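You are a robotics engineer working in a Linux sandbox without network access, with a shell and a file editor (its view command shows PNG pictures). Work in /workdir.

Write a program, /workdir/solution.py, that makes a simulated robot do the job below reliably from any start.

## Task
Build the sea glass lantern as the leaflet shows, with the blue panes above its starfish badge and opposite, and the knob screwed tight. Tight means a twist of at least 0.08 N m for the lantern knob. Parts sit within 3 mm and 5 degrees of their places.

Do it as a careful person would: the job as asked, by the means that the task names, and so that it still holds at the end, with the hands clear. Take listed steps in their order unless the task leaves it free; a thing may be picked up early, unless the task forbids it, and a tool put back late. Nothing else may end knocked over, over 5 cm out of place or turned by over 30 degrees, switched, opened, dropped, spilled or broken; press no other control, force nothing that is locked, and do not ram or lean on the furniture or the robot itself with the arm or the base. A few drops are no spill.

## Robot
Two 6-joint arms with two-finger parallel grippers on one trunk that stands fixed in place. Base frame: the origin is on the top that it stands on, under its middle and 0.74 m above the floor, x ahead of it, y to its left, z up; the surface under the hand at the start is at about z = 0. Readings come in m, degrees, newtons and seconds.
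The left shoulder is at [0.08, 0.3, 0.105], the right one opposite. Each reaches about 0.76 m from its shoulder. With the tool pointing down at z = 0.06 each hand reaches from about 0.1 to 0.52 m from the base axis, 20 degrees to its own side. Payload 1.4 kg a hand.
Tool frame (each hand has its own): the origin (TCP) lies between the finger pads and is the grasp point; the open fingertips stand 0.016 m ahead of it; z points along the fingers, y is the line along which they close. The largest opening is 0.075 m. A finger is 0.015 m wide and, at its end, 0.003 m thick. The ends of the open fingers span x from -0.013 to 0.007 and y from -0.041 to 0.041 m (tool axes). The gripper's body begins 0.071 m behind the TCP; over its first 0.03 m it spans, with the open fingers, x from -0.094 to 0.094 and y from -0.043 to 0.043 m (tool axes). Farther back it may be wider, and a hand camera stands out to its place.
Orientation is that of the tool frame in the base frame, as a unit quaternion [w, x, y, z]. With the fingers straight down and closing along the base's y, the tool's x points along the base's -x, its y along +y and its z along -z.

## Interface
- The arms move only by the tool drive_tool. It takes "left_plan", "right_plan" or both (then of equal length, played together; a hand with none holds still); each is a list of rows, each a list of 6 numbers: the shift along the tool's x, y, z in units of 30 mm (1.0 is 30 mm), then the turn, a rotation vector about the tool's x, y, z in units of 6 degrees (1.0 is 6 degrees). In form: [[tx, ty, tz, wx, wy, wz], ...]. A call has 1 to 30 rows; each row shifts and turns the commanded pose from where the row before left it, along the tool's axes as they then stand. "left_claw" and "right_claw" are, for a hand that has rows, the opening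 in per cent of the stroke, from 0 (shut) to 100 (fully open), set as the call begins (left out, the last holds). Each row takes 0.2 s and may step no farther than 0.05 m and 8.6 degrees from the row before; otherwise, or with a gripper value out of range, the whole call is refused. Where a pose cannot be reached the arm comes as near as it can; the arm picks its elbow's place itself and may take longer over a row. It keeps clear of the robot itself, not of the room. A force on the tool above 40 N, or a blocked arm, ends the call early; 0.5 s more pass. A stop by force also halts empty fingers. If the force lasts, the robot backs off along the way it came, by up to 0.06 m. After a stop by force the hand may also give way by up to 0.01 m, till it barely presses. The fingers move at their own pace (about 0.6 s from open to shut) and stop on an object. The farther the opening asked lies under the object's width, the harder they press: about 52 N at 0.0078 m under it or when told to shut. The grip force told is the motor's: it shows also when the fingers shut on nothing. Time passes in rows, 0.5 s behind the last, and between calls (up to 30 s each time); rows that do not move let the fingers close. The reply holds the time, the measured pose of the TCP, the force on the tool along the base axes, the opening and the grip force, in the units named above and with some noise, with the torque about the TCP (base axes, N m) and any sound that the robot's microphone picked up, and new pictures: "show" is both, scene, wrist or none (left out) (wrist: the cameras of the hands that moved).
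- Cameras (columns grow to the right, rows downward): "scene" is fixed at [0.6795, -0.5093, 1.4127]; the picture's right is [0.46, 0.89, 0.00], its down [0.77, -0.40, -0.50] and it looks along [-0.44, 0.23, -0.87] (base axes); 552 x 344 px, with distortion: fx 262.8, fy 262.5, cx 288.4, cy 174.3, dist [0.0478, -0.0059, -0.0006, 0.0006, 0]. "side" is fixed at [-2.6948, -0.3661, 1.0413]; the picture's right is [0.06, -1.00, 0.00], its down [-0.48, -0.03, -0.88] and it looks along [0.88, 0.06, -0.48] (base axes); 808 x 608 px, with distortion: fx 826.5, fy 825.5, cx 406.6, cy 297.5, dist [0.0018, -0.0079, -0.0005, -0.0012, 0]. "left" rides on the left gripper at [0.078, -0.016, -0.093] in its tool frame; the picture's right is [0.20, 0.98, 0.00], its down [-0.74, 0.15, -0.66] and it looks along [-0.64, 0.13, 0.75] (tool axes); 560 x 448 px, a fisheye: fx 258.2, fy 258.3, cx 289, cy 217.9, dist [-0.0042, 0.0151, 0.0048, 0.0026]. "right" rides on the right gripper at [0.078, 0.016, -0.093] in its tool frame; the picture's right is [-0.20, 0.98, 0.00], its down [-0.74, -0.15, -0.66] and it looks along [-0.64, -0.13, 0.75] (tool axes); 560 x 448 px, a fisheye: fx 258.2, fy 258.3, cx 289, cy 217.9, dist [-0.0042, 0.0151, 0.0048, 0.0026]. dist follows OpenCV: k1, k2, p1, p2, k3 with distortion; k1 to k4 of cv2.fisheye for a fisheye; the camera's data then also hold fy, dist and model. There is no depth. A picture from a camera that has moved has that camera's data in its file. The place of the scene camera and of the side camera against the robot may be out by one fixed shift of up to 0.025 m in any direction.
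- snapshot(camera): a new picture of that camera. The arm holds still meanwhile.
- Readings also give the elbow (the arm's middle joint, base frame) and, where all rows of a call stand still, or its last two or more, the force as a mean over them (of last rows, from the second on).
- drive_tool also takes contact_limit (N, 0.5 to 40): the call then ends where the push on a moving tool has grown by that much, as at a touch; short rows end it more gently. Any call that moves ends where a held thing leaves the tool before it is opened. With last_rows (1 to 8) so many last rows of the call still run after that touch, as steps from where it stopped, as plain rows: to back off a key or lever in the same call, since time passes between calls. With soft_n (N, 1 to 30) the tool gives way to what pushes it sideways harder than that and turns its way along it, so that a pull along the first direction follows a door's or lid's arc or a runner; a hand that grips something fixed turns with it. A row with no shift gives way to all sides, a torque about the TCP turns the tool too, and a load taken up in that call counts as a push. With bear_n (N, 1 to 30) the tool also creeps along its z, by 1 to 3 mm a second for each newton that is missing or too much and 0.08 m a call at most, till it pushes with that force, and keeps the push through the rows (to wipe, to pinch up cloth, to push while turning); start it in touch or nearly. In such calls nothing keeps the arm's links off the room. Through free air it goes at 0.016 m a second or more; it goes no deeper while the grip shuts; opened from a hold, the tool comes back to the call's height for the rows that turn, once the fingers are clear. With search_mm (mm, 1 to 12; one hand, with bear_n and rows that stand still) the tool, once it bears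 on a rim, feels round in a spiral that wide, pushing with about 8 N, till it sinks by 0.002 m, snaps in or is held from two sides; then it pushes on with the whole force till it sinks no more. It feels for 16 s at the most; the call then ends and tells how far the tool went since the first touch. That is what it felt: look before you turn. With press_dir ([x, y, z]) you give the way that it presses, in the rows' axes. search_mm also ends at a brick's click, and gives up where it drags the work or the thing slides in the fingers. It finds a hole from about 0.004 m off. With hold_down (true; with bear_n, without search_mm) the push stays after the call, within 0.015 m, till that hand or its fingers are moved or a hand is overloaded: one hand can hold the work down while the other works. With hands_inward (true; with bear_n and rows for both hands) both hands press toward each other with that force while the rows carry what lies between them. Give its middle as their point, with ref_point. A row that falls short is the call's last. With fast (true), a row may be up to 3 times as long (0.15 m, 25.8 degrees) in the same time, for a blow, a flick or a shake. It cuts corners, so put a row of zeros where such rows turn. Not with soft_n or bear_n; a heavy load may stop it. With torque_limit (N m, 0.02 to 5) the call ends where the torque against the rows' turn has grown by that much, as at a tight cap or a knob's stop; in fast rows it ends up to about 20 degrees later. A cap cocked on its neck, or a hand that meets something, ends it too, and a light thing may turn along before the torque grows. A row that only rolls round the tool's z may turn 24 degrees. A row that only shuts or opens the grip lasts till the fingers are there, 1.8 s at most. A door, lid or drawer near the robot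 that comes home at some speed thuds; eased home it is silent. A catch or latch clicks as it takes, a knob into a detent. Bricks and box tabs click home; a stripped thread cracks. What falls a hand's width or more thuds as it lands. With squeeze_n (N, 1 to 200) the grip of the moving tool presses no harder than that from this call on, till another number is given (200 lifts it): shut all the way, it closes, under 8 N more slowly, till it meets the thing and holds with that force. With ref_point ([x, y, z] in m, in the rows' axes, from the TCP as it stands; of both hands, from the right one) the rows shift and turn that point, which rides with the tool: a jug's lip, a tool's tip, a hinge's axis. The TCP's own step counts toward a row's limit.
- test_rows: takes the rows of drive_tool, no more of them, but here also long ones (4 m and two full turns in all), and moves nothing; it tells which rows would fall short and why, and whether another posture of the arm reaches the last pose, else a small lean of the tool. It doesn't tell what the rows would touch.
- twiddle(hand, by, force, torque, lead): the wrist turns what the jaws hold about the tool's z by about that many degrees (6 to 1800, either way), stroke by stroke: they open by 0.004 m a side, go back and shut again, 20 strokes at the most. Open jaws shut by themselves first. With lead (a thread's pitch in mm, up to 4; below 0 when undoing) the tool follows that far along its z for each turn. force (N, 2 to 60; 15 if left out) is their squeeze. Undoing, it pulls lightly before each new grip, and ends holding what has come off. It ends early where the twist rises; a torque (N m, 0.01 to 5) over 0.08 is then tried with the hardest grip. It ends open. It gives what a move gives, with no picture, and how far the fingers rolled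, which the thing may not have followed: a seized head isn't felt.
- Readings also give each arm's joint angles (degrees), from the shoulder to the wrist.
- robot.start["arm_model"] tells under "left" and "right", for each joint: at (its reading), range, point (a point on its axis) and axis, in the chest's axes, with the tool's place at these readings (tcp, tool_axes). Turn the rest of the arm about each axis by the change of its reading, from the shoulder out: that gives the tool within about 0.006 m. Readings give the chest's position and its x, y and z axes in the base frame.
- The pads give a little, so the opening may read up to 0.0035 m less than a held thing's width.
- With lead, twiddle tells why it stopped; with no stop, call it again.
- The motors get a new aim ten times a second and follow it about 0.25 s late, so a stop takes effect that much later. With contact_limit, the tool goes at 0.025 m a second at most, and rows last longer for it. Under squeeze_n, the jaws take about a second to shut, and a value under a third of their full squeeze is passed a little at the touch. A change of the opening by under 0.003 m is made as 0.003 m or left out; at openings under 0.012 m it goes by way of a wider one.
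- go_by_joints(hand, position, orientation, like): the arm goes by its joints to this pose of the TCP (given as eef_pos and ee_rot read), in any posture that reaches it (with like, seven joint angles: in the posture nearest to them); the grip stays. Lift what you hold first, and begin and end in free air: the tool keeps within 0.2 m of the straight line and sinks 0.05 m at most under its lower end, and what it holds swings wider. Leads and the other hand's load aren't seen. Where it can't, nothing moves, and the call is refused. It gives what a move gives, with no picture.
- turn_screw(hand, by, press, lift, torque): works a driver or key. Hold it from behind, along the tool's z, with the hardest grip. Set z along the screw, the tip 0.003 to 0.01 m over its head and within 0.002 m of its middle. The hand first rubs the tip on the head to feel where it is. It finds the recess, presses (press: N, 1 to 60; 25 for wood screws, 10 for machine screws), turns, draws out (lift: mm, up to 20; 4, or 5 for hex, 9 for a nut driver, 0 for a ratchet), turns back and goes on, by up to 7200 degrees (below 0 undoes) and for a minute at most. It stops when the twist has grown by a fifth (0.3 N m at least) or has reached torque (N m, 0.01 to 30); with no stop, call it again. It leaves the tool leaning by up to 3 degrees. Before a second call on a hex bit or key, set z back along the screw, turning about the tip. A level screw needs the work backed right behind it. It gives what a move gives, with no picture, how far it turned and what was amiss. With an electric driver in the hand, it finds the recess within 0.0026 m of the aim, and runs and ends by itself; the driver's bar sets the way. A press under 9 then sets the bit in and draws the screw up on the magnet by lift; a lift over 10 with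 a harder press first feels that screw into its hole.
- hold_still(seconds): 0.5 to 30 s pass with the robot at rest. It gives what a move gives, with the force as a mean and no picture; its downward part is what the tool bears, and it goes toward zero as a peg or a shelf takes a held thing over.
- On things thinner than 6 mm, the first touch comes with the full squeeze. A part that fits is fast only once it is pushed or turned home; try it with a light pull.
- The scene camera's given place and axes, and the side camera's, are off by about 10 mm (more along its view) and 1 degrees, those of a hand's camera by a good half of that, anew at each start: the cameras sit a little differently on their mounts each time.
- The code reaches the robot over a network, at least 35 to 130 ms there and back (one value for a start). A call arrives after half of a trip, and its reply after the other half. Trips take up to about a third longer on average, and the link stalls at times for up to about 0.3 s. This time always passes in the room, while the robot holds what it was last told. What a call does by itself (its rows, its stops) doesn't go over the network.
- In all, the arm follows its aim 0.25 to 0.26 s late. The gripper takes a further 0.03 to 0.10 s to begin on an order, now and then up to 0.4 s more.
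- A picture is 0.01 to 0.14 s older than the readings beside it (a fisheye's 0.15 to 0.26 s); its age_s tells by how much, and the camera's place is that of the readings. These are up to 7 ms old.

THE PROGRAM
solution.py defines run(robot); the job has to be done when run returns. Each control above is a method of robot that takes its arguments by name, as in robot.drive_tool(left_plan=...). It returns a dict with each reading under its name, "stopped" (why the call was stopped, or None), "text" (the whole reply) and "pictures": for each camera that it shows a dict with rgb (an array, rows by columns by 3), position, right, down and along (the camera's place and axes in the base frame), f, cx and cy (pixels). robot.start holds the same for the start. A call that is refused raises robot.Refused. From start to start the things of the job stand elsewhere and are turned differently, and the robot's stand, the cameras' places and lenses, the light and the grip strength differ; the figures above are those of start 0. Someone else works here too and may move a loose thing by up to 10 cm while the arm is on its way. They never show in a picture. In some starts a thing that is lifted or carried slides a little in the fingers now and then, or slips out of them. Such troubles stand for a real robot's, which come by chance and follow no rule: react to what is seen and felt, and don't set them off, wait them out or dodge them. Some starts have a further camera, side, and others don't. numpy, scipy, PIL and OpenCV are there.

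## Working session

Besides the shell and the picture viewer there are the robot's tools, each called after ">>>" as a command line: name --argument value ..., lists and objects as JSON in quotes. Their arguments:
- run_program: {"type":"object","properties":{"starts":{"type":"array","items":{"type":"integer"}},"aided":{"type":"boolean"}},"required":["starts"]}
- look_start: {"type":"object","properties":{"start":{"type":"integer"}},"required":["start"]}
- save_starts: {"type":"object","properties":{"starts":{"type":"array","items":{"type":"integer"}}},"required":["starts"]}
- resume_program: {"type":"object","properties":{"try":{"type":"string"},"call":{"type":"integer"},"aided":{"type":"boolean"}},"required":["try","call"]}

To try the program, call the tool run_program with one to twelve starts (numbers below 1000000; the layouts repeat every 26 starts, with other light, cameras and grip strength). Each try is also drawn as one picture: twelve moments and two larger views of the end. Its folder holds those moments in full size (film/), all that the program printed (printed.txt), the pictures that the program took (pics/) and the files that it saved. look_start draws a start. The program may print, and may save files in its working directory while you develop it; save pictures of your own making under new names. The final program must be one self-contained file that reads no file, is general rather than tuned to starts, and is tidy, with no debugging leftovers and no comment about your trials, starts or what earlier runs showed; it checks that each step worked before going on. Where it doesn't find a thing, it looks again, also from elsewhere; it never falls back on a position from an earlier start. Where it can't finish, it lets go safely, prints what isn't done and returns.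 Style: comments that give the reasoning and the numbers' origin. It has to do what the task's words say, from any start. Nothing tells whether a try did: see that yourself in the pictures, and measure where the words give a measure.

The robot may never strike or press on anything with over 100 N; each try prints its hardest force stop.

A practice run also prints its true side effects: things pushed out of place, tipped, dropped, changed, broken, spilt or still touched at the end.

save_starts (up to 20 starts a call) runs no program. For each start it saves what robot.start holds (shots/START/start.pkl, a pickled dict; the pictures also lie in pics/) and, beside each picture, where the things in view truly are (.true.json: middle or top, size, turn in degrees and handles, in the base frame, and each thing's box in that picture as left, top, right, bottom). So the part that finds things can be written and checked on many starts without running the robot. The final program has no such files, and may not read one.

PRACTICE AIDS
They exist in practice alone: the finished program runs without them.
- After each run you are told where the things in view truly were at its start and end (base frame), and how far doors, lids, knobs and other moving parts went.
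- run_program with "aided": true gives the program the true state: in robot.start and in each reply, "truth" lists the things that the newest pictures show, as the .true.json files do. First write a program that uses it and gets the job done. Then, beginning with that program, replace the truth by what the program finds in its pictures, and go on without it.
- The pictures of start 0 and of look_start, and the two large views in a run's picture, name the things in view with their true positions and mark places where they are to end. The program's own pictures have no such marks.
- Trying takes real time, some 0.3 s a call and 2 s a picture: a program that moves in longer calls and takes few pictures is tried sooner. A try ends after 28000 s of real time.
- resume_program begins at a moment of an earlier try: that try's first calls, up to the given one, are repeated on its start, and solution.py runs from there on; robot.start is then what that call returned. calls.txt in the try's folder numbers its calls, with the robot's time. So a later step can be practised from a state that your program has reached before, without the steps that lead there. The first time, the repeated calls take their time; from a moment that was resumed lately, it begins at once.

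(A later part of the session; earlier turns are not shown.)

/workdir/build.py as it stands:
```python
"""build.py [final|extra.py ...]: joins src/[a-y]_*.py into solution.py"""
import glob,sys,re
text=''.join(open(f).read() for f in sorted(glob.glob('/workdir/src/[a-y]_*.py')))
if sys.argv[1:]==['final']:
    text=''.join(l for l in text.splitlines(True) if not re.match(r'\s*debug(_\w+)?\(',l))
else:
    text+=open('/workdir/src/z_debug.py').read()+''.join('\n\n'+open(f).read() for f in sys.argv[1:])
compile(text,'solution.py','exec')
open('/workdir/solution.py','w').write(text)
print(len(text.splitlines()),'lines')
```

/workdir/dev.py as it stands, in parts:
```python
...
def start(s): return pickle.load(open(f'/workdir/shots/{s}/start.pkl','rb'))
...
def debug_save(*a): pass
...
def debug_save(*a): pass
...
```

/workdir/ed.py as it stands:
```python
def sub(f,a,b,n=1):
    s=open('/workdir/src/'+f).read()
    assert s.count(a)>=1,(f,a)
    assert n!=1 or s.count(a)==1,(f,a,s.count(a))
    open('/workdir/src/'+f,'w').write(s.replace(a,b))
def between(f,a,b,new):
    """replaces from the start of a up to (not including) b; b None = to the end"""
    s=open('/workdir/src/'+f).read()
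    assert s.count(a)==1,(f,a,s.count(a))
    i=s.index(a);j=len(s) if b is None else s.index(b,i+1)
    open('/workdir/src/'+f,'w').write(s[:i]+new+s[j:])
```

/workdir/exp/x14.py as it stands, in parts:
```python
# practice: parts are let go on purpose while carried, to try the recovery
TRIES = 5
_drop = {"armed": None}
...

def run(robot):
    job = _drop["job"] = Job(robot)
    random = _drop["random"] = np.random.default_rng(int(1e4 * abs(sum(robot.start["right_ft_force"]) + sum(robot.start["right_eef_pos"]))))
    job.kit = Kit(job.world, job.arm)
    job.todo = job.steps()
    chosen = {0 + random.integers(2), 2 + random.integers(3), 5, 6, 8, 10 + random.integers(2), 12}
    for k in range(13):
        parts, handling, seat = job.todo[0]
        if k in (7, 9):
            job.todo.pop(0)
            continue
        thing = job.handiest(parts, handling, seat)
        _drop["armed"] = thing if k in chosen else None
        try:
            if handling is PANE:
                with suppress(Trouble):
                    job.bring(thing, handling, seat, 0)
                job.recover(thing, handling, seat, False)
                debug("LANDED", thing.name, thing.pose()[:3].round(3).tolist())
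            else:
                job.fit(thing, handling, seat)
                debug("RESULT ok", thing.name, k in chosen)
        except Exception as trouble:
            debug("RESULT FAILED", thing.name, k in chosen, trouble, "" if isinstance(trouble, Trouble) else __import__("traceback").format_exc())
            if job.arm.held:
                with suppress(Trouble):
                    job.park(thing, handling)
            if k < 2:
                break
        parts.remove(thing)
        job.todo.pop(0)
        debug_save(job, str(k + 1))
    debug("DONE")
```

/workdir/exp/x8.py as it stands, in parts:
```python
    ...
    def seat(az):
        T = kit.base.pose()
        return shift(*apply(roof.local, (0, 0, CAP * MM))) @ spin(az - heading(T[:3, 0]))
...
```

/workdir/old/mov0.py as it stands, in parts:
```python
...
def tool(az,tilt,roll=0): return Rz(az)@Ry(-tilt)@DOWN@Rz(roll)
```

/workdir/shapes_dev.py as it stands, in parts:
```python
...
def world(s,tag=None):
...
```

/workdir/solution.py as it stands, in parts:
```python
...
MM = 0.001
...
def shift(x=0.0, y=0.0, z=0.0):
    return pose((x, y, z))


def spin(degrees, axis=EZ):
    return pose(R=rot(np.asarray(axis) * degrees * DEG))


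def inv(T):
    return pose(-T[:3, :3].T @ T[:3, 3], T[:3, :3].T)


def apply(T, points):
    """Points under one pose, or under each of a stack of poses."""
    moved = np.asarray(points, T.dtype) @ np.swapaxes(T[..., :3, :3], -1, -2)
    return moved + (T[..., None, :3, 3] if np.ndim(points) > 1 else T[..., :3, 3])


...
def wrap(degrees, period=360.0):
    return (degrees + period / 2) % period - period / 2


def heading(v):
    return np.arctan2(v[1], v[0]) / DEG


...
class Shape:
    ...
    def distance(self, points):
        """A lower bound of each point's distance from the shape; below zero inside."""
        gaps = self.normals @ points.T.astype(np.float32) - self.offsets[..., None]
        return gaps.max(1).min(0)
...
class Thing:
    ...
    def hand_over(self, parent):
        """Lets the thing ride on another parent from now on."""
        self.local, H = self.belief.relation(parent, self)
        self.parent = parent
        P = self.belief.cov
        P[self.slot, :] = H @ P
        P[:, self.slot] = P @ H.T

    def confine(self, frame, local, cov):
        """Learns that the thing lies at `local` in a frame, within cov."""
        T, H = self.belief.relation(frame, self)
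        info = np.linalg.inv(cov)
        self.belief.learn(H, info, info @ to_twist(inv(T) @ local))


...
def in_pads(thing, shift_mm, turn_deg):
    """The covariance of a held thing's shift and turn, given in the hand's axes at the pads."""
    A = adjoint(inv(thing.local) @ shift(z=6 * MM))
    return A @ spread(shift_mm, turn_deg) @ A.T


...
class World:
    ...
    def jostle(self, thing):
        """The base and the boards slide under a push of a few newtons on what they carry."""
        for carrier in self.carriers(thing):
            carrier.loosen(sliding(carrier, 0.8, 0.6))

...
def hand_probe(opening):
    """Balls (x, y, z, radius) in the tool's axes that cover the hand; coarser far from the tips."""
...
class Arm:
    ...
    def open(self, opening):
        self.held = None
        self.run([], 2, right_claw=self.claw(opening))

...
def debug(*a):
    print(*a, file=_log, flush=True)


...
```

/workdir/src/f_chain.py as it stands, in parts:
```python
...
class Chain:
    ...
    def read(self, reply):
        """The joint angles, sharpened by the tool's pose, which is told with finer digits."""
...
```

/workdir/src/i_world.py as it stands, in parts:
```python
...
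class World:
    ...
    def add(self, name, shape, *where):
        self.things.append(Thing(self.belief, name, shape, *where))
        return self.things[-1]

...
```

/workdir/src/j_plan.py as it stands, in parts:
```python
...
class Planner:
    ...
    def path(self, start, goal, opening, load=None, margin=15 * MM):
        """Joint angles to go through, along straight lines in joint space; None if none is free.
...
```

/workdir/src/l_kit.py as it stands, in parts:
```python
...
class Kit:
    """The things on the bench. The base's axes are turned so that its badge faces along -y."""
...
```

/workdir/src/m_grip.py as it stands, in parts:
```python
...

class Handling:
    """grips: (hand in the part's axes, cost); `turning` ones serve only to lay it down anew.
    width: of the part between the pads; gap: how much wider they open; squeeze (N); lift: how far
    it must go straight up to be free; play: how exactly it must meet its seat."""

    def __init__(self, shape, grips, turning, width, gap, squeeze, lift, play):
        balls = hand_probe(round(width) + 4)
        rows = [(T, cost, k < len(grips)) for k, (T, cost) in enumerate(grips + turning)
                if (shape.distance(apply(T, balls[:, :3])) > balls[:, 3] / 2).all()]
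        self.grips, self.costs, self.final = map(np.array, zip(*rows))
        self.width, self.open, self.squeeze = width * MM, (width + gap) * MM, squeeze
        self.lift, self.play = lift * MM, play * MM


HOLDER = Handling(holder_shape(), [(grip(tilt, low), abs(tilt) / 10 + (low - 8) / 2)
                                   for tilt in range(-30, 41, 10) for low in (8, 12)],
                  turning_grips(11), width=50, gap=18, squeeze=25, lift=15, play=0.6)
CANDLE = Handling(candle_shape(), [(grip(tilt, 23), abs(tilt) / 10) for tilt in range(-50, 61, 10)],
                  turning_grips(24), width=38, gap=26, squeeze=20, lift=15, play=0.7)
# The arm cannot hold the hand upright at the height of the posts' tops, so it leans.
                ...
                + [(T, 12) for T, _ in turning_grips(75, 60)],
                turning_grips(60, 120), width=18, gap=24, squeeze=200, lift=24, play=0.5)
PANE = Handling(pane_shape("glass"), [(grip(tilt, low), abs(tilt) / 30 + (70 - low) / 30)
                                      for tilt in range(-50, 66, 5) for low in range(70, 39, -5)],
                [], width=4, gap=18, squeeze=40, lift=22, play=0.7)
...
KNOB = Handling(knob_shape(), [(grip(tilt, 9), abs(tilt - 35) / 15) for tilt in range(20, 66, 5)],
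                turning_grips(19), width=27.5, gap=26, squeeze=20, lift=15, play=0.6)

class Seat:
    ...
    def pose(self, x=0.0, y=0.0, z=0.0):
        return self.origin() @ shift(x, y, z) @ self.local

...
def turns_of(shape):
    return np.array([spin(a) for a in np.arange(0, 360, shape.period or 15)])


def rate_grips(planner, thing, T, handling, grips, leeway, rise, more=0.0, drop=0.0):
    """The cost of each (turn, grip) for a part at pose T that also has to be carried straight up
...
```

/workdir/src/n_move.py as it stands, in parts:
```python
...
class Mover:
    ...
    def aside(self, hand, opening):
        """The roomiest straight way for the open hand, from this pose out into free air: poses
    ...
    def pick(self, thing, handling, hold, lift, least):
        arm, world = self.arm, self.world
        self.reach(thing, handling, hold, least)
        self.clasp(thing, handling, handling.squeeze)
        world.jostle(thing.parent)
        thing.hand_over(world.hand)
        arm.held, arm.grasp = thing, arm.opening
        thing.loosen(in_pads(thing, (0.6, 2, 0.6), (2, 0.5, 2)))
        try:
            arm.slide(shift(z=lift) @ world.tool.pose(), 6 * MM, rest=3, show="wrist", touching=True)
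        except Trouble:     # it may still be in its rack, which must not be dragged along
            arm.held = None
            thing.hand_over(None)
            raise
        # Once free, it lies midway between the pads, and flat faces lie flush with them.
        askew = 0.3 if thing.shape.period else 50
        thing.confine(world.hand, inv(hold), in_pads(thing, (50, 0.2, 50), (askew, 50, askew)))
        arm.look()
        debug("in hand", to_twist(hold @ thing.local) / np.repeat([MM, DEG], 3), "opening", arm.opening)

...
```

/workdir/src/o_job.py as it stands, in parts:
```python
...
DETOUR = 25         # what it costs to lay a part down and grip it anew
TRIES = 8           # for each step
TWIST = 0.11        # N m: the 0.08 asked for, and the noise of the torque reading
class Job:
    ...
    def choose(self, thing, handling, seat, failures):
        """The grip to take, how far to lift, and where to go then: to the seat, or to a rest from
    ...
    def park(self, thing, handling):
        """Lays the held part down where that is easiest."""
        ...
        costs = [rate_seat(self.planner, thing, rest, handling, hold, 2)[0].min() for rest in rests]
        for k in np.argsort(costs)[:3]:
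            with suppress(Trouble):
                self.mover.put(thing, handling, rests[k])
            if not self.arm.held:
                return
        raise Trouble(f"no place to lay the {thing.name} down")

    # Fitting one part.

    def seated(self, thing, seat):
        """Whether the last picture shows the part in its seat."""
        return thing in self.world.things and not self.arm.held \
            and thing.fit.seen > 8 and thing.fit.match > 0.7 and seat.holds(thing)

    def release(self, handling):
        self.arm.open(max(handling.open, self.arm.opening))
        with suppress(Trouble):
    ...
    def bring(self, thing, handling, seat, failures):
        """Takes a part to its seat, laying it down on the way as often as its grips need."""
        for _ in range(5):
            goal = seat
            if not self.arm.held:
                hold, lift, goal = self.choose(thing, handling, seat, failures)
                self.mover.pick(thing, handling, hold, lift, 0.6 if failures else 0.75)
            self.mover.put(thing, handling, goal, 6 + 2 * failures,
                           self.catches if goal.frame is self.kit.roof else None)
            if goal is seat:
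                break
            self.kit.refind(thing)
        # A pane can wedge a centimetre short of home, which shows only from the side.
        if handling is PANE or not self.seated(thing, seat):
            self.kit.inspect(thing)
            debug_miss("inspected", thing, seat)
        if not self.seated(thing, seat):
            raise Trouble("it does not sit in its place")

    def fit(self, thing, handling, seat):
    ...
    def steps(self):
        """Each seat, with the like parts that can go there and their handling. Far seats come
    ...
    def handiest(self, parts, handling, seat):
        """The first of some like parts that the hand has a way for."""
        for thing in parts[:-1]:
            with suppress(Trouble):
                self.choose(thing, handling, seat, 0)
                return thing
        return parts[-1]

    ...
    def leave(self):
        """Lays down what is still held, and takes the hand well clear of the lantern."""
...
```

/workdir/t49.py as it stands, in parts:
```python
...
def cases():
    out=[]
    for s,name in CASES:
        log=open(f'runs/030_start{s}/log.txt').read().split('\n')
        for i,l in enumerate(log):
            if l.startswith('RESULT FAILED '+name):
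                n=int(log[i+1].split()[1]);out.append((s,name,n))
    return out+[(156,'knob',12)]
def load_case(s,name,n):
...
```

```bash
cd /workdir && python - <<'E'
from ed import *
between('m_grip.py','class Handling:','HOLDER = Handling','''def tight_grips(heights, backs, rolls=(0,)):
    """Grips for a part that has fallen into a tight spot: at any of some heights, less deep by
    some mm, and askew by some degrees."""
    return [(spin(roll) @ T @ shift(z=-back * MM),
             abs(height - np.mean(heights)) / 25 + back / 2 + abs(roll) / 10)
            for height in heights for T, _ in turning_grips(height) for back in backs for roll in rolls]


class Handling:
    """grips: (hand in the part's axes, cost); `turning` ones serve only to lay it down anew.
    width: of the part between the pads; gap: how much wider they open; squeeze (N); lift: how far
    it must go straight up to be free; play: how exactly it must meet its seat."""

    def __init__(self, shape, grips, turning, width, gap, squeeze, lift, play, tight=None):
        balls = hand_probe(round(width) + 4)
        rows = [(T, cost, k < len(grips)) for k, (T, cost) in enumerate(grips + turning)
                if (shape.distance(apply(T, balls[:, :3])) > balls[:, 3] / 2).all()]
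        self.grips, self.costs, self.final = map(np.array, zip(*rows))
        self.width, self.open, self.squeeze = width * MM, (width + gap) * MM, squeeze
        self.lift, self.play = lift * MM, play * MM
        self.tight = tight and Handling(shape, [], tight, width, 10, squeeze, lift, play)


''')
sub('m_grip.py','''turning_grips(11), width=50, gap=18, squeeze=25, lift=15, play=0.6)''','''turning_grips(11), width=50, gap=18, squeeze=25, lift=15, play=0.6,
                  tight=tight_grips((11, 17), (0, 3)))''')
sub('m_grip.py','''turning_grips(24), width=38, gap=26, squeeze=20, lift=15, play=0.7)''','''turning_grips(24), width=38, gap=26, squeeze=20, lift=15, play=0.7,
                  tight=tight_grips((10, 21, 32), (0, 3)))''')
sub('m_grip.py','''turning_grips(60, 120), width=18, gap=24, squeeze=200, lift=24, play=0.5)''','''turning_grips(60, 120), width=18, gap=24, squeeze=200, lift=24, play=0.5,
                tight=tight_grips((10, 35, 60, 85, 105), (0, 6), (-20, 0, 20)))''')
sub('m_grip.py','''turning_grips(19), width=27.5, gap=26, squeeze=20, lift=15, play=0.6)''','''turning_grips(19), width=27.5, gap=26, squeeze=20, lift=15, play=0.6,
                tight=tight_grips((16, 22), (0, 3, 5)))''')
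sub('n_move.py','''        world.jostle(thing.parent)
        thing.hand_over(world.hand)
''','''        world.jostle(thing.parent)
        askew = spin(wrap(heading(hold[:3, 1]), 90))     # the pads turn it square with themselves
        thing.turn(askew)
        thing.hand_over(world.hand)
''')
sub('n_move.py','''        askew = 0.3 if thing.shape.period else 50
        thing.confine(world.hand, inv(hold), in_pads(thing, (50, 0.2, 50), (askew, 50, askew)))
''','''        loose = 0.3 if thing.shape.period else 50
        thing.confine(world.hand, inv(hold) @ askew, in_pads(thing, (50, 0.2, 50), (loose, 50, loose)))
''')
sub('o_job.py','''    # Fitting one part.
''','''    def take_out(self, thing, handling):
        """Takes a part out of a tight spot by whatever grip fits, and lays it down in the open."""
        tight, turns = handling.tight, turns_of(thing.shape)
        costs = rate_grips(self.planner, thing, thing.pose(), tight, tight.grips, 2, tight.lift)[0]
        costs += tight.costs + 3 * self.random.random(costs.shape)
        for turn, k in zip(*np.unravel_index(np.argsort(costs, None)[:40], costs.shape)):
            hand = thing.pose() @ turns[turn] @ tight.grips[k]
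            if np.isfinite(costs[turn, k]) and self.mover.aside(hand, tight.open)[2] > 0:
                debug("take out", thing.name, "cost %.1f" % costs[turn, k], "grip", tight.grips[k][:3].round(3).tolist())
                thing.turn(turns[turn])
                self.mover.pick(thing, tight, tight.grips[k], tight.lift, 0.6)
                return self.park(thing, handling)

    # Fitting one part.
''')
sub('o_job.py','''                hold, lift, goal = self.choose(thing, handling, seat, failures)
                self.mover.pick''','''                try:
                    hold, lift, goal = self.choose(thing, handling, seat, failures)
                except Trouble:
                    if handling.tight and failures > 1:
                        self.take_out(thing, handling)
                    raise
                self.mover.pick''')
sub('o_job.py','TRIES = 8 ','TRIES = 10')
E
grep -n "^TRIES" src/o_job.py; python build.py; time python -c "
import solution as s
for h in (s.HOLDER,s.CANDLE,s.POST,s.KNOB): print(len(h.grips),len(h.tight.grips))"
```

```text
8:TRIES = 10          # for each step
2690 lines
39 92
35 138
131 264
33 138
real	0m0.571s
user	0m0.661s
sys	0m0.061s
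```

```bash
cd /workdir && python - <<'E'
from ed import *
between('m_grip.py','def tight_grips','class Handling:','''def tight_grips(heights, backs):
    """Grips for a part that has fallen into a tight spot: anywhere along it, and less deep."""
    return [(T @ shift(z=-back * MM), abs(height - np.mean(heights)) / 25 + back / 2)
            for height in heights for T, _ in turning_grips(height) for back in backs]


''')
sub('m_grip.py',"(0, 6), (-20, 0, 20)))","(0, 6)))")
sub('m_grip.py',"Handling(shape, [], tight, width, 10, squeeze","Handling(shape, [], tight, width, 12, squeeze")
sub('m_grip.py','''it must go straight up to be free; play: how exactly it must meet its seat."""''','''it must go straight up to be free; play: how exactly it must meet its seat; tight: further
    grips, for which the fingers open less."""''')
between('o_job.py','    def take_out','    # Fitting one part.','''    def take_out(self, thing, handling):
        """Takes a part out of a tight spot by whatever grip fits, and lays it down in the open.
        A square one may be gripped somewhat askew."""
        tight, turns = handling.tight, turns_of(thing.shape)
        rolls = np.array([0, -20, 20] if thing.shape.period else [0])
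        grips = np.concatenate([spin(roll) @ tight.grips for roll in rolls])
        costs = rate_grips(self.planner, thing, thing.pose(), tight, grips, 2, tight.lift)[0]
        costs += np.add.outer(np.abs(rolls) / 10, tight.costs).ravel() + 3 * self.random.random(costs.shape)
        for turn, k in zip(*np.unravel_index(np.argsort(costs, None)[:40], costs.shape)):
            hand = thing.pose() @ turns[turn] @ grips[k]
            if np.isfinite(costs[turn, k]) and self.mover.aside(hand, tight.open)[2] > 0:
                debug("take out", thing.name, "cost %.1f" % costs[turn, k], "grip", grips[k][:3].round(3).tolist())
                thing.turn(turns[turn])
                self.mover.pick(thing, tight, grips[k], tight.lift, 0.6)
                self.park(thing, handling)
                return

''')
E
cat > t53.py <<'E'
"""take_out offline"""
from t49 import *
for c in cases():
    r=load_case(*c)
    if not r: continue
    job,t,h,seat=r
    class Stop(Exception): pass
    def pick(thing,tight,hold,lift,least):
        way,q,room=job.mover.aside(thing.pose()@hold,tight.open)
        p=job.planner.path(job.arm.tool.q,q,tight.open,None,0.01)
        print('   room %.1f'%(room/MM),'path',p is not None and len(p));raise Stop
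    job.mover.pick=pick
    t0=time.time();print(c)
    try: job.take_out(t,h);print('   none')
    except Stop: pass
    print('   %.0fs'%(time.time()-t0))
E
python t53.py
```

```text
(2, 'post', 5)
take out post cost 14.1 grip [[0.243, 0.342, -0.908, 0.015], [-0.089, 0.94, 0.33, -0.005], [0.966, 0.0, 0.259, 0.058]]
   room 4.4 path 2
   1s
(5, 'post', 6)
take out post cost 6.6 grip [[0.5, 0.0, -0.866, 0.015], [0.0, 1.0, 0.0, 0.0], [0.866, 0.0, 0.5, 0.004]]
   room 5.3 path 1
   0s
(6, 'post', 3)
   none
   0s
(6, 'post', 6)
take out post cost 6.6 grip [[0.0, 0.0, 1.0, -0.01], [0.0, 1.0, 0.0, 0.0], [-1.0, 0.0, 0.0, 0.083]]
   room 3.8 path 1
   0s
(12, 'post', 4)
take out post cost 18.2 grip [[-0.0, -0.342, -0.94, 0.015], [-0.0, 0.94, -0.342, 0.005], [1.0, 0.0, -0.0, 0.087]]
   room 2.7 path 1
   1s
(12, 'post', 6)
take out post cost 10.0 grip [[0.243, 0.342, 0.908, -0.014], [-0.089, 0.94, -0.33, 0.005], [-0.966, 0.0, 0.259, 0.054]]
   room 2.6 path 1
   0s
(15, 'post', 4)
   none
   0s
(17, 'post', 3)
take out post cost 16.8 grip [[0.47, 0.342, 0.814, -0.007], [-0.171, 0.94, -0.296, 0.003], [-0.866, 0.0, 0.5, 0.028]]
   room 1.8 path 1
   0s
(24, 'post', 5)
   none
   0s
(5, 'knob', 13)
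take out knob cost 9.8 grip [[-0.707, 0.0, -0.707, 0.009], [0.0, 1.0, 0.0, 0.0], [0.707, 0.0, -0.707, 0.034]]
   room 6.6 path 1
   1s
(156, 'knob', 12)
take out knob cost 14.7 grip [[0.707, 0.0, -0.707, 0.012], [0.0, 1.0, 0.0, 0.0], [0.707, 0.0, 0.707, 0.013]]
   room 2.2 path 2
   0s
```

```bash
cd /workdir && python - <<'E'
s=open('exp/x14.py').read()
i=s.index('def run(robot):')
s=s[:i].replace('TRIES = 5','TRIES = 7')+'''def run(robot):
    job = _drop["job"] = Job(robot)
    random = _drop["random"] = np.random.default_rng(int(1e4 * abs(sum(robot.start["right_ft_force"]) + sum(robot.start["right_eef_pos"]))))
    job.kit = Kit(job.world, job.arm)
    job.todo = job.steps()
    chosen = {0, 2, 3, 4, 5, 10, 12} - {2 + random.integers(4)}
    failed = 0
    for k in range(13):
        parts, handling, seat = job.todo[0]
        if handling is PANE and failed:
            job.todo.pop(0)
            continue
        thing = job.handiest(parts, handling, seat)
        _drop["armed"] = thing if k in chosen else None
        try:
            job.fit(thing, handling, seat)
            debug("RESULT ok", thing.name, k in chosen)
        except Exception as trouble:
            failed += 1
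            debug("RESULT FAILED", thing.name, k in chosen, trouble, "" if isinstance(trouble, Trouble) else __import__("traceback").format_exc())
            if job.arm.held or k < 2 or k >= 10 or failed > 1 and k == 5:
                break
        parts.remove(thing)
        job.todo.pop(0)
        debug_save(job, str(k + 1))
    debug("DONE")
    job.leave()
'''
open('exp/x15.py','w').write(s)
E
python build.py exp/x15.py
```

```text
2764 lines
```

>>> run_program --starts '[185,186,192,193,196,198,200,201,202,203,204,207]' --aided true

```text
start 185: the program ran to its end; ended at 866 s after 375 calls; force stops 0; side effects: none; picture: runs/031_start185/film.png
truly, at the start (base frame, m): lantern post middle [0.587, -0.454, 0.069], turned -45.0 degrees; lantern post middle [0.626, -0.414, 0.069], turned -45.0 degrees; lantern post middle [0.666, -0.375, 0.069], turned -45.0 degrees; lantern post middle [0.706, -0.335, 0.069], turned -45.0 degrees; blue mosaic pane middle [0.253, 0.117, 0.055], turned -45.0 degrees; green mosaic pane middle [0.134, -0.001, 0.055], turned -45.0 degrees; green mosaic pane middle [0.214, 0.078, 0.055], turned -45.0 degrees; blue mosaic pane middle [0.174, 0.038, 0.055], turned -45.0 degrees; brass candle holder middle [0.209, -0.063, 0.019], turned -45.0 degrees; battery candle middle [0.207, -0.188, 0.019], turned 141.0 degrees; lantern top frame middle [0.319, -0.004, 0.013], turned -45.0 degrees; lantern roof middle [0.538, -0.315, 0.039], turned 133.0 degrees; lantern knob middle [0.399, -0.407, 0.016], turned -62.0 degrees; lantern base middle [0.398, -0.175, 0.019], turned -45.0 degrees; lantern post board middle [0.578, -0.327, 0.012], turned -45.0 degrees; nautilus plaque middle [0.37, -0.203, -0.147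], turned -45.0 degrees
truly, at the end (base frame, m): lantern post middle [0.587, -0.454, 0.069], turned -45.0 degrees; lantern post middle [0.627, -0.414, 0.069], turned -45.0 degrees; lantern post middle [0.666, -0.375, 0.069], turned -45.0 degrees; lantern post middle [0.427, -0.213, 0.041], turned -46.0 degrees; blue mosaic pane middle [0.253, 0.117, 0.055], turned -45.0 degrees; green mosaic pane middle [0.134, -0.001, 0.055], turned -45.0 degrees; green mosaic pane middle [0.214, 0.078, 0.055], turned -45.0 degrees; blue mosaic pane middle [0.174, 0.038, 0.055], turned -45.0 degrees; brass candle holder middle [0.399, -0.175, 0.043], turned -136.0 degrees; battery candle middle [0.399, -0.174, 0.065], turned -108.0 degrees; lantern top frame middle [0.319, -0.004, 0.013], turned -45.0 degrees; lantern roof middle [0.538, -0.315, 0.039], turned 133.0 degrees; lantern knob middle [0.399, -0.407, 0.016], turned -62.0 degrees; lantern base middle [0.398, -0.175, 0.019], turned -45.0 degrees; lantern pane board middle [0.246, 0.006, 0.011], turned -45.0 degrees; lantern post board middle [0.578, -0.327, 0.012], turned -45.0 degrees

start 186: the program ran to its end; ended at 1528 s after 655 calls; force stops 0; side effects: none; picture: runs/031_start186/film.png
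truly, at the start (base frame, m): lantern post middle [0.587, -0.525, 0.069], turned -45.0 degrees; lantern post middle [0.626, -0.485, 0.069], turned -45.0 degrees; lantern post middle [0.666, -0.445, 0.069], turned -45.0 degrees; lantern post middle [0.706, -0.406, 0.069], turned -45.0 degrees; blue mosaic pane middle [0.253, 0.047, 0.055], turned -45.0 degrees; green mosaic pane middle [0.134, -0.072, 0.055], turned -45.0 degrees; green mosaic pane middle [0.214, 0.007, 0.055], turned -45.0 degrees; blue mosaic pane middle [0.174, -0.033, 0.055], turned -45.0 degrees; brass candle holder middle [0.082, -0.084, 0.017], turned -134.0 degrees; battery candle middle [0.247, -0.208, 0.037], turned 53.0 degrees; lantern top frame middle [0.319, -0.074, 0.013], turned -45.0 degrees; lantern roof middle [0.576, -0.336, 0.039], turned -45.0 degrees; lantern knob middle [0.455, -0.383, 0.024], turned -170.0 degrees; lantern pane board middle [0.246, -0.065, 0.011], turned -45.0 degrees; lantern leaflet middle [0.567, -0.03, 0.133], turned -46.0 degrees; lantern base middle [0.398, -0.245, 0.019], turned -45.0 degrees
truly, at the end (base frame, m): lantern post middle [0.33, -0.245, 0.075], turned 45.0 degrees; lantern post middle [0.398, -0.313, 0.075], turned -45.0 degrees; lantern post middle [0.398, -0.178, 0.075], turned 135.0 degrees; lantern post middle [0.467, -0.246, 0.075], turned -45.0 degrees; blue mosaic pane middle [0.364, -0.279, 0.079], turned 136.0 degrees; green mosaic pane middle [0.432, -0.279, 0.079], turned -135.0 degrees; green mosaic pane middle [0.364, -0.212, 0.079], turned -135.0 degrees; blue mosaic pane middle [0.432, -0.211, 0.079], turned 135.0 degrees; brass candle holder middle [0.397, -0.245, 0.043], turned 112.0 degrees; battery candle middle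 [0.397, -0.246, 0.065], turned 28.0 degrees; lantern top frame middle [0.398, -0.246, 0.132], turned 135.0 degrees; lantern roof middle [0.398, -0.246, 0.159], turned -45.0 degrees; lantern knob middle [0.398, -0.246, 0.203], turned 43.0 degrees; lantern base middle [0.398, -0.245, 0.019], turned -45.0 degrees; lantern pane board middle [0.248, -0.065, 0.011], turned -46.0 degrees; lantern post board middle [0.578, -0.398, 0.012], turned -45.0 degrees

start 192: the program ran to its end; ended at 1424 s after 602 calls; force stops 0; side effects: none; picture: runs/031_start192/film.png
truly, at the start (base frame, m): lantern post middle [0.587, -0.454, 0.069], turned -45.0 degrees; lantern post middle [0.626, -0.414, 0.069], turned -45.0 degrees; lantern post middle [0.666, -0.375, 0.069], turned -45.0 degrees; lantern post middle [0.706, -0.335, 0.069], turned -45.0 degrees; blue mosaic pane middle [0.253, 0.117, 0.055], turned -45.0 degrees; green mosaic pane middle [0.134, -0.001, 0.055], turned -45.0 degrees; green mosaic pane middle [0.214, 0.078, 0.055], turned -45.0 degrees; blue mosaic pane middle [0.174, 0.038, 0.055], turned -45.0 degrees; brass candle holder middle [0.209, -0.063, 0.019], turned -45.0 degrees; battery candle middle [0.26, -0.115, 0.037], turned -45.0 degrees; lantern top frame middle [0.303, -0.006, 0.013], turned 132.0 degrees; lantern roof middle [0.576, -0.265, 0.039], turned -45.0 degrees; lantern knob middle [0.407, -0.398, 0.016], turned -76.0 degrees; lantern base middle [0.398, -0.175, 0.019], turned -45.0 degrees; lantern post board middle [0.578, -0.327, 0.012], turned -45.0 degrees; blue glass chamber middle [0.462, -0.359, -0.144], turned -20.0 degrees
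truly, at the end (base frame, m): lantern post middle [0.33, -0.175, 0.075], turned 45.0 degrees; lantern post middle [0.398, -0.243, 0.075], turned 135.0 degrees; lantern post middle [0.398, -0.106, 0.075], turned -45.0 degrees; lantern post middle [0.744, -0.227, 0.009], turned -72.0 degrees; blue mosaic pane middle [0.253, 0.117, 0.055], turned -45.0 degrees; green mosaic pane middle [0.134, -0.001, 0.055], turned -45.0 degrees; green mosaic pane middle [0.214, 0.078, 0.055], turned -45.0 degrees; blue mosaic pane middle [0.174, 0.038, 0.055], turned -45.0 degrees; brass candle holder middle [0.397, -0.174, 0.043], turned -60.0 degrees; battery candle middle [0.396, -0.174, 0.065], turned -152.0 degrees; lantern top frame middle [0.398, -0.174, 0.132], turned -135.0 degrees; lantern roof middle [0.398, -0.174, 0.159], turned -45.0 degrees; lantern knob middle [0.398, -0.174, 0.203], turned -51.0 degrees; lantern base middle [0.398, -0.175, 0.019], turned -45.0 degrees; lantern pane board middle [0.246, 0.006, 0.011], turned -45.0 degrees; lantern post board middle [0.58, -0.326, 0.012], turned -45.0 degrees

start 193: the program ran to its end; ended at 1349 s after 572 calls; force stops 0; side effects: none; picture: runs/031_start193/film.png
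truly, at the start (base frame, m): lantern post middle [0.587, -0.454, 0.069], turned -45.0 degrees; lantern post middle [0.626, -0.414, 0.069], turned -45.0 degrees; lantern post middle [0.666, -0.375, 0.069], turned -45.0 degrees; lantern post middle [0.706, -0.335, 0.069], turned -45.0 degrees; blue mosaic pane middle [0.253, 0.117, 0.055], turned -45.0 degrees; green mosaic pane middle [0.134, -0.001, 0.055], turned -45.0 degrees; green mosaic pane middle [0.214, 0.078, 0.055], turned -45.0 degrees; blue mosaic pane middle [0.174, 0.038, 0.055], turned -45.0 degrees; battery candle middle [0.21, -0.151, 0.033], turned 115.0 degrees; lantern top frame middle [0.32, -0.032, 0.013], turned -131.0 degrees; lantern roof middle [0.576, -0.265, 0.039], turned -45.0 degrees; lantern knob middle [0.451, -0.363, 0.024], turned -39.0 degrees; lantern base middle [0.398, -0.175, 0.019], turned -45.0 degrees; lantern post board middle [0.578, -0.327, 0.012], turned -45.0 degrees; lantern pane board middle [0.246, 0.006, 0.011], turned -45.0 degrees; lantern leaflet middle [0.612, -0.005, 0.133], turned -46.0 degrees
truly, at the end (base frame, m): lantern post middle [0.587, -0.454, 0.069], turned -45.0 degrees; lantern post middle [0.284, -0.24, 0.009], turned -149.0 degrees; lantern post middle [0.622, -0.301, 0.046], turned -138.0 degrees; lantern post middle [0.815, -0.314, 0.009], turned 16.0 degrees; blue mosaic pane middle [0.253, 0.117, 0.055], turned -45.0 degrees; green mosaic pane middle [0.134, -0.001, 0.055], turned -45.0 degrees; green mosaic pane middle [0.214, 0.078, 0.055], turned -45.0 degrees; blue mosaic pane middle [0.174, 0.038, 0.055], turned -45.0 degrees; brass candle holder middle [0.397, -0.175, 0.043], turned -59.0 degrees; battery candle middle [0.398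, -0.174, 0.065], turned 174.0 degrees; lantern top frame middle [0.321, -0.031, 0.013], turned -131.0 degrees; lantern roof middle [0.576, -0.265, 0.039], turned -45.0 degrees; lantern knob middle [0.451, -0.364, 0.024], turned -39.0 degrees; lantern base middle [0.398, -0.175, 0.019], turned -45.0 degrees; lantern pane board middle [0.246, 0.006, 0.011], turned -45.0 degrees; lantern post board middle [0.579, -0.327, 0.012], turned -45.0 degrees

start 196: the program ran to its end; ended at 1155 s after 436 calls; force stops 0; side effects: none; picture: runs/031_start196/film.png
truly, at the start (base frame, m): lantern post middle [0.587, -0.454, 0.069], turned -45.0 degrees; lantern post middle [0.626, -0.414, 0.069], turned -45.0 degrees; lantern post middle [0.666, -0.375, 0.069], turned -45.0 degrees; lantern post middle [0.706, -0.335, 0.069], turned -45.0 degrees; blue mosaic pane middle [0.253, 0.117, 0.055], turned -45.0 degrees; green mosaic pane middle [0.134, -0.001, 0.055], turned -45.0 degrees; green mosaic pane middle [0.214, 0.078, 0.055], turned -45.0 degrees; blue mosaic pane middle [0.174, 0.038, 0.055], turned -45.0 degrees; brass candle holder middle [0.209, -0.063, 0.019], turned -45.0 degrees; battery candle middle [0.269, -0.102, 0.037], turned 126.0 degrees; lantern top frame middle [0.319, -0.004, 0.013], turned -45.0 degrees; lantern roof middle [0.602, -0.264, 0.039], turned -134.0 degrees; lantern knob middle [0.46, -0.366, 0.024], turned 141.0 degrees; lantern base middle [0.398, -0.175, 0.019], turned -45.0 degrees; lantern post board middle [0.578, -0.327, 0.012], turned -45.0 degrees; blue glass chamber middle [0.462, -0.359, -0.144], turned -20.0 degrees
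truly, at the end (base frame, m): lantern post middle [0.33, -0.175, 0.075], turned -135.0 degrees; lantern post middle [0.398, -0.242, 0.075], turned 45.0 degrees; lantern post middle [0.634, -0.359, 0.017], turned -43.0 degrees; lantern post middle [0.466, -0.175, 0.075], turned 45.0 degrees; blue mosaic pane middle [0.253, 0.117, 0.055], turned -45.0 degrees; green mosaic pane middle [0.134, -0.001, 0.055], turned -45.0 degrees; green mosaic pane middle [0.214, 0.078, 0.055], turned -45.0 degrees; blue mosaic pane middle [0.174, 0.038, 0.055], turned -45.0 degrees; brass candle holder middle [0.398, -0.174, 0.043], turned 154.0 degrees; battery candle middle [0.397, -0.174, 0.065], turned 11.0 degrees; lantern top frame middle [0.399, -0.174, 0.132], turned -45.0 degrees; lantern roof middle [0.399, -0.174, 0.159], turned -135.0 degrees; lantern knob middle [0.428, -0.272, 0.015], turned -145.0 degrees; lantern base middle [0.398, -0.175, 0.019], turned -45.0 degrees; lantern pane board middle [0.246, 0.006, 0.011], turned -45.0 degrees; lantern post board middle [0.579, -0.327, 0.012], turned -45.0 degrees

start 198: the program ran to its end; ended at 985 s after 419 calls; force stops 0; side effects: none; picture: runs/031_start198/film.png
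truly, at the start (base frame, m): lantern post middle [0.587, -0.454, 0.069], turned -45.0 degrees; lantern post middle [0.626, -0.414, 0.069], turned -45.0 degrees; lantern post middle [0.666, -0.375, 0.069], turned -45.0 degrees; lantern post middle [0.706, -0.335, 0.069], turned -45.0 degrees; blue mosaic pane middle [0.253, 0.117, 0.055], turned -45.0 degrees; green mosaic pane middle [0.134, -0.001, 0.055], turned -45.0 degrees; green mosaic pane middle [0.214, 0.078, 0.055], turned -45.0 degrees; blue mosaic pane middle [0.174, 0.038, 0.055], turned -45.0 degrees; brass candle holder middle [0.209, -0.063, 0.019], turned -45.0 degrees; battery candle middle [0.237, -0.211, 0.019], turned -39.0 degrees; lantern top frame middle [0.319, -0.004, 0.013], turned -45.0 degrees; lantern roof middle [0.576, -0.265, 0.039], turned -45.0 degrees; lantern knob middle [0.496, -0.381, 0.024], turned -83.0 degrees; lantern base middle [0.398, -0.175, 0.019], turned -45.0 degrees; lantern post board middle [0.578, -0.327, 0.012], turned -45.0 degrees; blue glass chamber middle [0.462, -0.359, -0.144], turned -20.0 degrees
truly, at the end (base frame, m): lantern post middle [0.33, -0.174, 0.075], turned 135.0 degrees; lantern post middle [0.398, -0.242, 0.075], turned 45.0 degrees; lantern post middle [0.319, -0.128, 0.009], turned -153.0 degrees; lantern post middle [0.466, -0.175, 0.075], turned 45.0 degrees; blue mosaic pane middle [0.253, 0.117, 0.055], turned -45.0 degrees; green mosaic pane middle [0.134, -0.001, 0.055], turned -45.0 degrees; green mosaic pane middle [0.214, 0.078, 0.055], turned -45.0 degrees; blue mosaic pane middle [0.174, 0.038, 0.055], turned -45.0 degrees; brass candle holder middle [0.399, -0.174, 0.043], turned -23.0 degrees; battery candle middle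 [0.4, -0.175, 0.065], turned -35.0 degrees; lantern top frame middle [0.398, -0.175, 0.132], turned 135.0 degrees; lantern roof middle [0.398, -0.176, 0.159], turned -45.0 degrees; lantern knob middle [0.398, -0.176, 0.203], turned 79.0 degrees; lantern base middle [0.398, -0.175, 0.019], turned -45.0 degrees; lantern pane board middle [0.246, 0.006, 0.011], turned -45.0 degrees; lantern leaflet middle [0.554, 0.042, 0.133], turned -44.0 degrees

start 200: the program ran to its end; ended at 1023 s after 433 calls; force stops 0; side effects: none; picture: runs/031_start200/film.png
truly, at the start (base frame, m): lantern post middle [0.587, -0.454, 0.069], turned -45.0 degrees; lantern post middle [0.626, -0.414, 0.069], turned -45.0 degrees; lantern post middle [0.666, -0.375, 0.069], turned -45.0 degrees; lantern post middle [0.706, -0.335, 0.069], turned -45.0 degrees; blue mosaic pane middle [0.253, 0.117, 0.055], turned -45.0 degrees; green mosaic pane middle [0.134, -0.001, 0.055], turned -45.0 degrees; green mosaic pane middle [0.214, 0.078, 0.055], turned -45.0 degrees; blue mosaic pane middle [0.174, 0.038, 0.055], turned -45.0 degrees; brass candle holder middle [0.175, -0.097, 0.019], turned 68.0 degrees; battery candle middle [0.26, -0.115, 0.037], turned -45.0 degrees; lantern top frame middle [0.319, -0.004, 0.013], turned -45.0 degrees; lantern roof middle [0.576, -0.265, 0.039], turned -45.0 degrees; lantern knob middle [0.431, -0.334, 0.024], turned -22.0 degrees; lantern base middle [0.398, -0.175, 0.019], turned -45.0 degrees; lantern post board middle [0.578, -0.327, 0.012], turned -45.0 degrees; blue glass chamber middle [0.462, -0.359, -0.144], turned -20.0 degrees
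truly, at the end (base frame, m): lantern post middle [0.28, -0.247, 0.009], turned -164.0 degrees; lantern post middle [0.4, -0.245, 0.075], turned 137.0 degrees; lantern post middle [0.396, -0.109, 0.075], turned -133.0 degrees; lantern post middle [0.466, -0.175, 0.075], turned 47.0 degrees; blue mosaic pane middle [0.253, 0.117, 0.055], turned -45.0 degrees; green mosaic pane middle [0.134, -0.001, 0.055], turned -45.0 degrees; green mosaic pane middle [0.214, 0.078, 0.055], turned -45.0 degrees; blue mosaic pane middle [0.174, 0.038, 0.055], turned -45.0 degrees; brass candle holder middle [0.398, -0.177, 0.043], turned -45.0 degrees; battery candle middle [0.398, -0.178, 0.065], turned 22.0 degrees; lantern top frame middle [0.319, -0.004, 0.013], turned -45.0 degrees; lantern roof middle [0.568, -0.259, 0.039], turned -48.0 degrees; lantern knob middle [0.432, -0.334, 0.024], turned -22.0 degrees; lantern base middle [0.398, -0.177, 0.019], turned -43.0 degrees; lantern pane board middle [0.246, 0.006, 0.011], turned -45.0 degrees; lantern post board middle [0.579, -0.327, 0.012], turned -45.0 degrees

start 201: the program ran to its end; ended at 986 s after 419 calls; force stops 0; side effects: none; picture: runs/031_start201/film.png
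truly, at the start (base frame, m): lantern post middle [0.587, -0.454, 0.069], turned -45.0 degrees; lantern post middle [0.626, -0.414, 0.069], turned -45.0 degrees; lantern post middle [0.666, -0.375, 0.069], turned -45.0 degrees; lantern post middle [0.706, -0.335, 0.069], turned -45.0 degrees; blue mosaic pane middle [0.253, 0.117, 0.055], turned -45.0 degrees; green mosaic pane middle [0.134, -0.001, 0.055], turned -45.0 degrees; green mosaic pane middle [0.214, 0.078, 0.055], turned -45.0 degrees; blue mosaic pane middle [0.174, 0.038, 0.055], turned -45.0 degrees; brass candle holder middle [0.261, -0.094, 0.019], turned -131.0 degrees; battery candle middle [0.185, -0.172, 0.019], turned -43.0 degrees; lantern top frame middle [0.329, 0.013, 0.013], turned 133.0 degrees; lantern roof middle [0.516, -0.307, 0.039], turned 136.0 degrees; lantern knob middle [0.394, -0.408, 0.016], turned -12.0 degrees; lantern base middle [0.398, -0.175, 0.019], turned -45.0 degrees; lantern post board middle [0.578, -0.327, 0.012], turned -45.0 degrees; lantern pane board middle [0.246, 0.006, 0.011], turned -45.0 degrees
truly, at the end (base frame, m): lantern post middle [0.324, -0.178, 0.075], turned -44.0 degrees; lantern post middle [0.393, -0.244, 0.075], turned -44.0 degrees; lantern post middle [0.39, -0.108, 0.075], turned 46.0 degrees; lantern post middle [0.755, -0.261, 0.009], turned -17.0 degrees; blue mosaic pane middle [0.253, 0.117, 0.055], turned -45.0 degrees; green mosaic pane middle [0.135, -0.001, 0.055], turned -45.0 degrees; green mosaic pane middle [0.214, 0.078, 0.055], turned -45.0 degrees; blue mosaic pane middle [0.174, 0.038, 0.055], turned -45.0 degrees; brass candle holder middle [0.392, -0.176, 0.043], turned -101.0 degrees; battery candle middle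 [0.393, -0.176, 0.065], turned -167.0 degrees; lantern top frame middle [0.392, -0.176, 0.132], turned 46.0 degrees; lantern roof middle [0.391, -0.176, 0.159], turned 136.0 degrees; lantern knob middle [0.391, -0.176, 0.203], turned -28.0 degrees; lantern base middle [0.392, -0.176, 0.019], turned -44.0 degrees; lantern pane board middle [0.246, 0.006, 0.011], turned -45.0 degrees; lantern leaflet middle [0.65, -0.028, 0.133], turned -46.0 degrees

start 202: the program ran to its end; ended at 1922 s after 801 calls; force stops 0; side effects: none; picture: runs/031_start202/film.png
truly, at the start (base frame, m): lantern post middle [0.604, -0.468, 0.069], turned -44.0 degrees; lantern post middle [0.642, -0.427, 0.069], turned -44.0 degrees; lantern post middle [0.681, -0.387, 0.069], turned -44.0 degrees; lantern post middle [0.72, -0.346, 0.069], turned -44.0 degrees; blue mosaic pane middle [0.253, 0.117, 0.055], turned -45.0 degrees; green mosaic pane middle [0.134, -0.001, 0.055], turned -45.0 degrees; green mosaic pane middle [0.214, 0.078, 0.055], turned -45.0 degrees; blue mosaic pane middle [0.174, 0.038, 0.055], turned -45.0 degrees; brass candle holder middle [0.209, -0.063, 0.019], turned -45.0 degrees; battery candle middle [0.272, -0.108, 0.037], turned 58.0 degrees; lantern top frame middle [0.319, -0.004, 0.013], turned -45.0 degrees; lantern roof middle [0.583, -0.268, 0.039], turned 71.0 degrees; lantern knob middle [0.494, -0.406, 0.024], turned -14.0 degrees; lantern pane board middle [0.246, 0.006, 0.011], turned -45.0 degrees; lantern leaflet middle [0.605, 0.002, 0.133], turned -46.0 degrees
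truly, at the end (base frame, m): lantern post middle [0.329, -0.176, 0.076], turned -45.0 degrees; lantern post middle [0.397, -0.244, 0.075], turned 45.0 degrees; lantern post middle [0.649, -0.192, 0.022], turned 55.0 degrees; lantern post middle [0.689, -0.274, 0.018], turned 9.0 degrees; blue mosaic pane middle [0.253, 0.117, 0.055], turned -45.0 degrees; green mosaic pane middle [0.134, -0.001, 0.055], turned -45.0 degrees; green mosaic pane middle [0.214, 0.078, 0.055], turned -45.0 degrees; blue mosaic pane middle [0.174, 0.038, 0.055], turned -45.0 degrees; brass candle holder middle [0.399, -0.174, 0.043], turned 134.0 degrees; battery candle middle [0.4, -0.173, 0.065], turned -74.0 degrees; lantern top frame middle [0.407, -0.161, 0.061], turned -45.0 degrees; lantern roof middle [0.583, -0.268, 0.039], turned 71.0 degrees; lantern knob middle [0.494, -0.406, 0.024], turned -14.0 degrees; lantern base middle [0.398, -0.175, 0.019], turned -45.0 degrees; lantern pane board middle [0.246, 0.006, 0.011], turned -45.0 degrees; lantern post board middle [0.593, -0.341, 0.012], turned -44.0 degrees

start 203: the program ran to its end; ended at 1401 s after 571 calls; force stops 0; side effects: lantern knob on the floor; picture: runs/031_start203/film.png
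truly, at the start (base frame, m): lantern post middle [0.605, -0.464, 0.069], turned -38.0 degrees; lantern post middle [0.64, -0.42, 0.069], turned -38.0 degrees; lantern post middle [0.675, -0.376, 0.069], turned -38.0 degrees; lantern post middle [0.709, -0.332, 0.069], turned -38.0 degrees; blue mosaic pane middle [0.253, 0.117, 0.055], turned -45.0 degrees; green mosaic pane middle [0.134, -0.001, 0.055], turned -45.0 degrees; green mosaic pane middle [0.214, 0.078, 0.055], turned -45.0 degrees; blue mosaic pane middle [0.174, 0.038, 0.055], turned -45.0 degrees; brass candle holder middle [0.209, -0.063, 0.019], turned -45.0 degrees; battery candle middle [0.254, -0.128, 0.037], turned -100.0 degrees; lantern top frame middle [0.319, -0.004, 0.013], turned -45.0 degrees; lantern roof middle [0.573, -0.278, 0.039], turned -38.0 degrees; lantern knob middle [0.463, -0.34, 0.024], turned 176.0 degrees; lantern base middle [0.398, -0.175, 0.019], turned -45.0 degrees; lantern post board middle [0.582, -0.339, 0.012], turned -38.0 degrees; lantern pane board middle [0.246, 0.006, 0.011], turned -45.0 degrees
truly, at the end (base frame, m): lantern post middle [0.332, -0.168, 0.075], turned 41.0 degrees; lantern post middle [0.396, -0.239, 0.075], turned 43.0 degrees; lantern post middle [0.403, -0.104, 0.075], turned 133.0 degrees; lantern post middle [0.704, -0.257, 0.009], turned 41.0 degrees; blue mosaic pane middle [0.253, 0.117, 0.055], turned -45.0 degrees; green mosaic pane middle [0.134, -0.001, 0.055], turned -45.0 degrees; green mosaic pane middle [0.214, 0.078, 0.055], turned -45.0 degrees; blue mosaic pane middle [0.174, 0.038, 0.055], turned -45.0 degrees; brass candle holder middle [0.4, -0.172, 0.043], turned 180.0 degrees; battery candle middle [0.4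, -0.172, 0.065], turned 138.0 degrees; lantern top frame middle [0.4, -0.171, 0.132], turned -47.0 degrees; lantern roof middle [0.4, -0.172, 0.159], turned -47.0 degrees; lantern knob middle [0.173, -0.488, -0.726], turned -119.0 degrees; lantern base middle [0.399, -0.171, 0.019], turned -48.0 degrees; lantern pane board middle [0.246, 0.006, 0.011], turned -45.0 degrees; lantern leaflet middle [0.654, -0.029, 0.133], turned -46.0 degrees

start 204: the program ran to its end; ended at 1533 s after 659 calls; force stops 0; side effects: none; picture: runs/031_start204/film.png
truly, at the start (base frame, m): lantern post middle [0.588, -0.528, 0.069], turned -43.0 degrees; lantern post middle [0.626, -0.487, 0.069], turned -43.0 degrees; lantern post middle [0.665, -0.447, 0.069], turned -43.0 degrees; lantern post middle [0.703, -0.406, 0.069], turned -43.0 degrees; blue mosaic pane middle [0.253, 0.047, 0.055], turned -45.0 degrees; green mosaic pane middle [0.134, -0.072, 0.055], turned -45.0 degrees; green mosaic pane middle [0.214, 0.007, 0.055], turned -45.0 degrees; blue mosaic pane middle [0.174, -0.033, 0.055], turned -45.0 degrees; brass candle holder middle [0.209, -0.134, 0.019], turned -45.0 degrees; battery candle middle [0.095, -0.108, 0.033], turned -92.0 degrees; lantern top frame middle [0.319, -0.074, 0.013], turned -45.0 degrees; lantern roof middle [0.572, -0.34, 0.039], turned -43.0 degrees; lantern knob middle [0.466, -0.416, 0.024], turned 66.0 degrees; lantern pane board middle [0.246, -0.065, 0.011], turned -45.0 degrees; lantern base middle [0.398, -0.245, 0.019], turned -45.0 degrees; blue glass chamber middle [0.462, -0.429, -0.144], turned -20.0 degrees
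truly, at the end (base frame, m): lantern post middle [0.33, -0.245, 0.075], turned 45.0 degrees; lantern post middle [0.398, -0.313, 0.075], turned -45.0 degrees; lantern post middle [0.398, -0.177, 0.075], turned 135.0 degrees; lantern post middle [0.466, -0.245, 0.075], turned 45.0 degrees; blue mosaic pane middle [0.365, -0.28, 0.079], turned 135.0 degrees; green mosaic pane middle [0.432, -0.279, 0.079], turned -135.0 degrees; green mosaic pane middle [0.365, -0.211, 0.079], turned -135.0 degrees; blue mosaic pane middle [0.432, -0.212, 0.079], turned 135.0 degrees; brass candle holder middle [0.397, -0.245, 0.043], turned -94.0 degrees; battery candle middle [0.396, -0.245, 0.065], turned 85.0 degrees; lantern top frame middle [0.399, -0.245, 0.132], turned -45.0 degrees; lantern roof middle [0.399, -0.245, 0.159], turned -45.0 degrees; lantern knob middle [0.399, -0.245, 0.203], turned 133.0 degrees; lantern base middle [0.398, -0.245, 0.019], turned -45.0 degrees; lantern pane board middle [0.246, -0.065, 0.011], turned -45.0 degrees; nautilus plaque middle [0.37, -0.274, -0.147], turned -45.0 degrees

start 207: the program ran to its end; ended at 650 s after 256 calls; force stops 0; side effects: none; picture: runs/031_start207/film.png
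truly, at the start (base frame, m): lantern post middle [0.587, -0.454, 0.069], turned -45.0 degrees; lantern post middle [0.626, -0.414, 0.069], turned -45.0 degrees; lantern post middle [0.666, -0.375, 0.069], turned -45.0 degrees; lantern post middle [0.706, -0.335, 0.069], turned -45.0 degrees; blue mosaic pane middle [0.253, 0.117, 0.055], turned -45.0 degrees; green mosaic pane middle [0.134, -0.001, 0.055], turned -45.0 degrees; green mosaic pane middle [0.214, 0.078, 0.055], turned -45.0 degrees; blue mosaic pane middle [0.174, 0.038, 0.055], turned -45.0 degrees; brass candle holder middle [0.22, -0.049, 0.019], turned 143.0 degrees; battery candle middle [0.193, -0.178, 0.019], turned 139.0 degrees; lantern top frame middle [0.319, -0.004, 0.013], turned -45.0 degrees; lantern roof middle [0.611, -0.284, 0.039], turned -132.0 degrees; lantern knob middle [0.464, -0.301, 0.024], turned 22.0 degrees; lantern base middle [0.398, -0.175, 0.019], turned -45.0 degrees; lantern post board middle [0.578, -0.327, 0.012], turned -45.0 degrees; lantern pane board middle [0.246, 0.006, 0.011], turned -45.0 degrees
truly, at the end (base frame, m): lantern post middle [0.587, -0.454, 0.069], turned -45.0 degrees; lantern post middle [0.626, -0.414, 0.069], turned -45.0 degrees; lantern post middle [0.666, -0.375, 0.069], turned -45.0 degrees; lantern post middle [0.706, -0.335, 0.069], turned -45.0 degrees; blue mosaic pane middle [0.253, 0.117, 0.055], turned -45.0 degrees; green mosaic pane middle [0.134, -0.001, 0.055], turned -45.0 degrees; green mosaic pane middle [0.214, 0.078, 0.055], turned -45.0 degrees; blue mosaic pane middle [0.174, 0.038, 0.055], turned -45.0 degrees; brass candle holder middle [0.399, -0.175, 0.043], turned -122.0 degrees; battery candle middle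 [0.339, -0.394, 0.019], turned -121.0 degrees; lantern top frame middle [0.319, -0.004, 0.013], turned -45.0 degrees; lantern roof middle [0.611, -0.284, 0.039], turned -132.0 degrees; lantern knob middle [0.464, -0.301, 0.024], turned 22.0 degrees; lantern base middle [0.398, -0.175, 0.019], turned -45.0 degrees; lantern pane board middle [0.246, 0.006, 0.011], turned -45.0 degrees; lantern post board middle [0.578, -0.327, 0.012], turned -45.0 degrees
```

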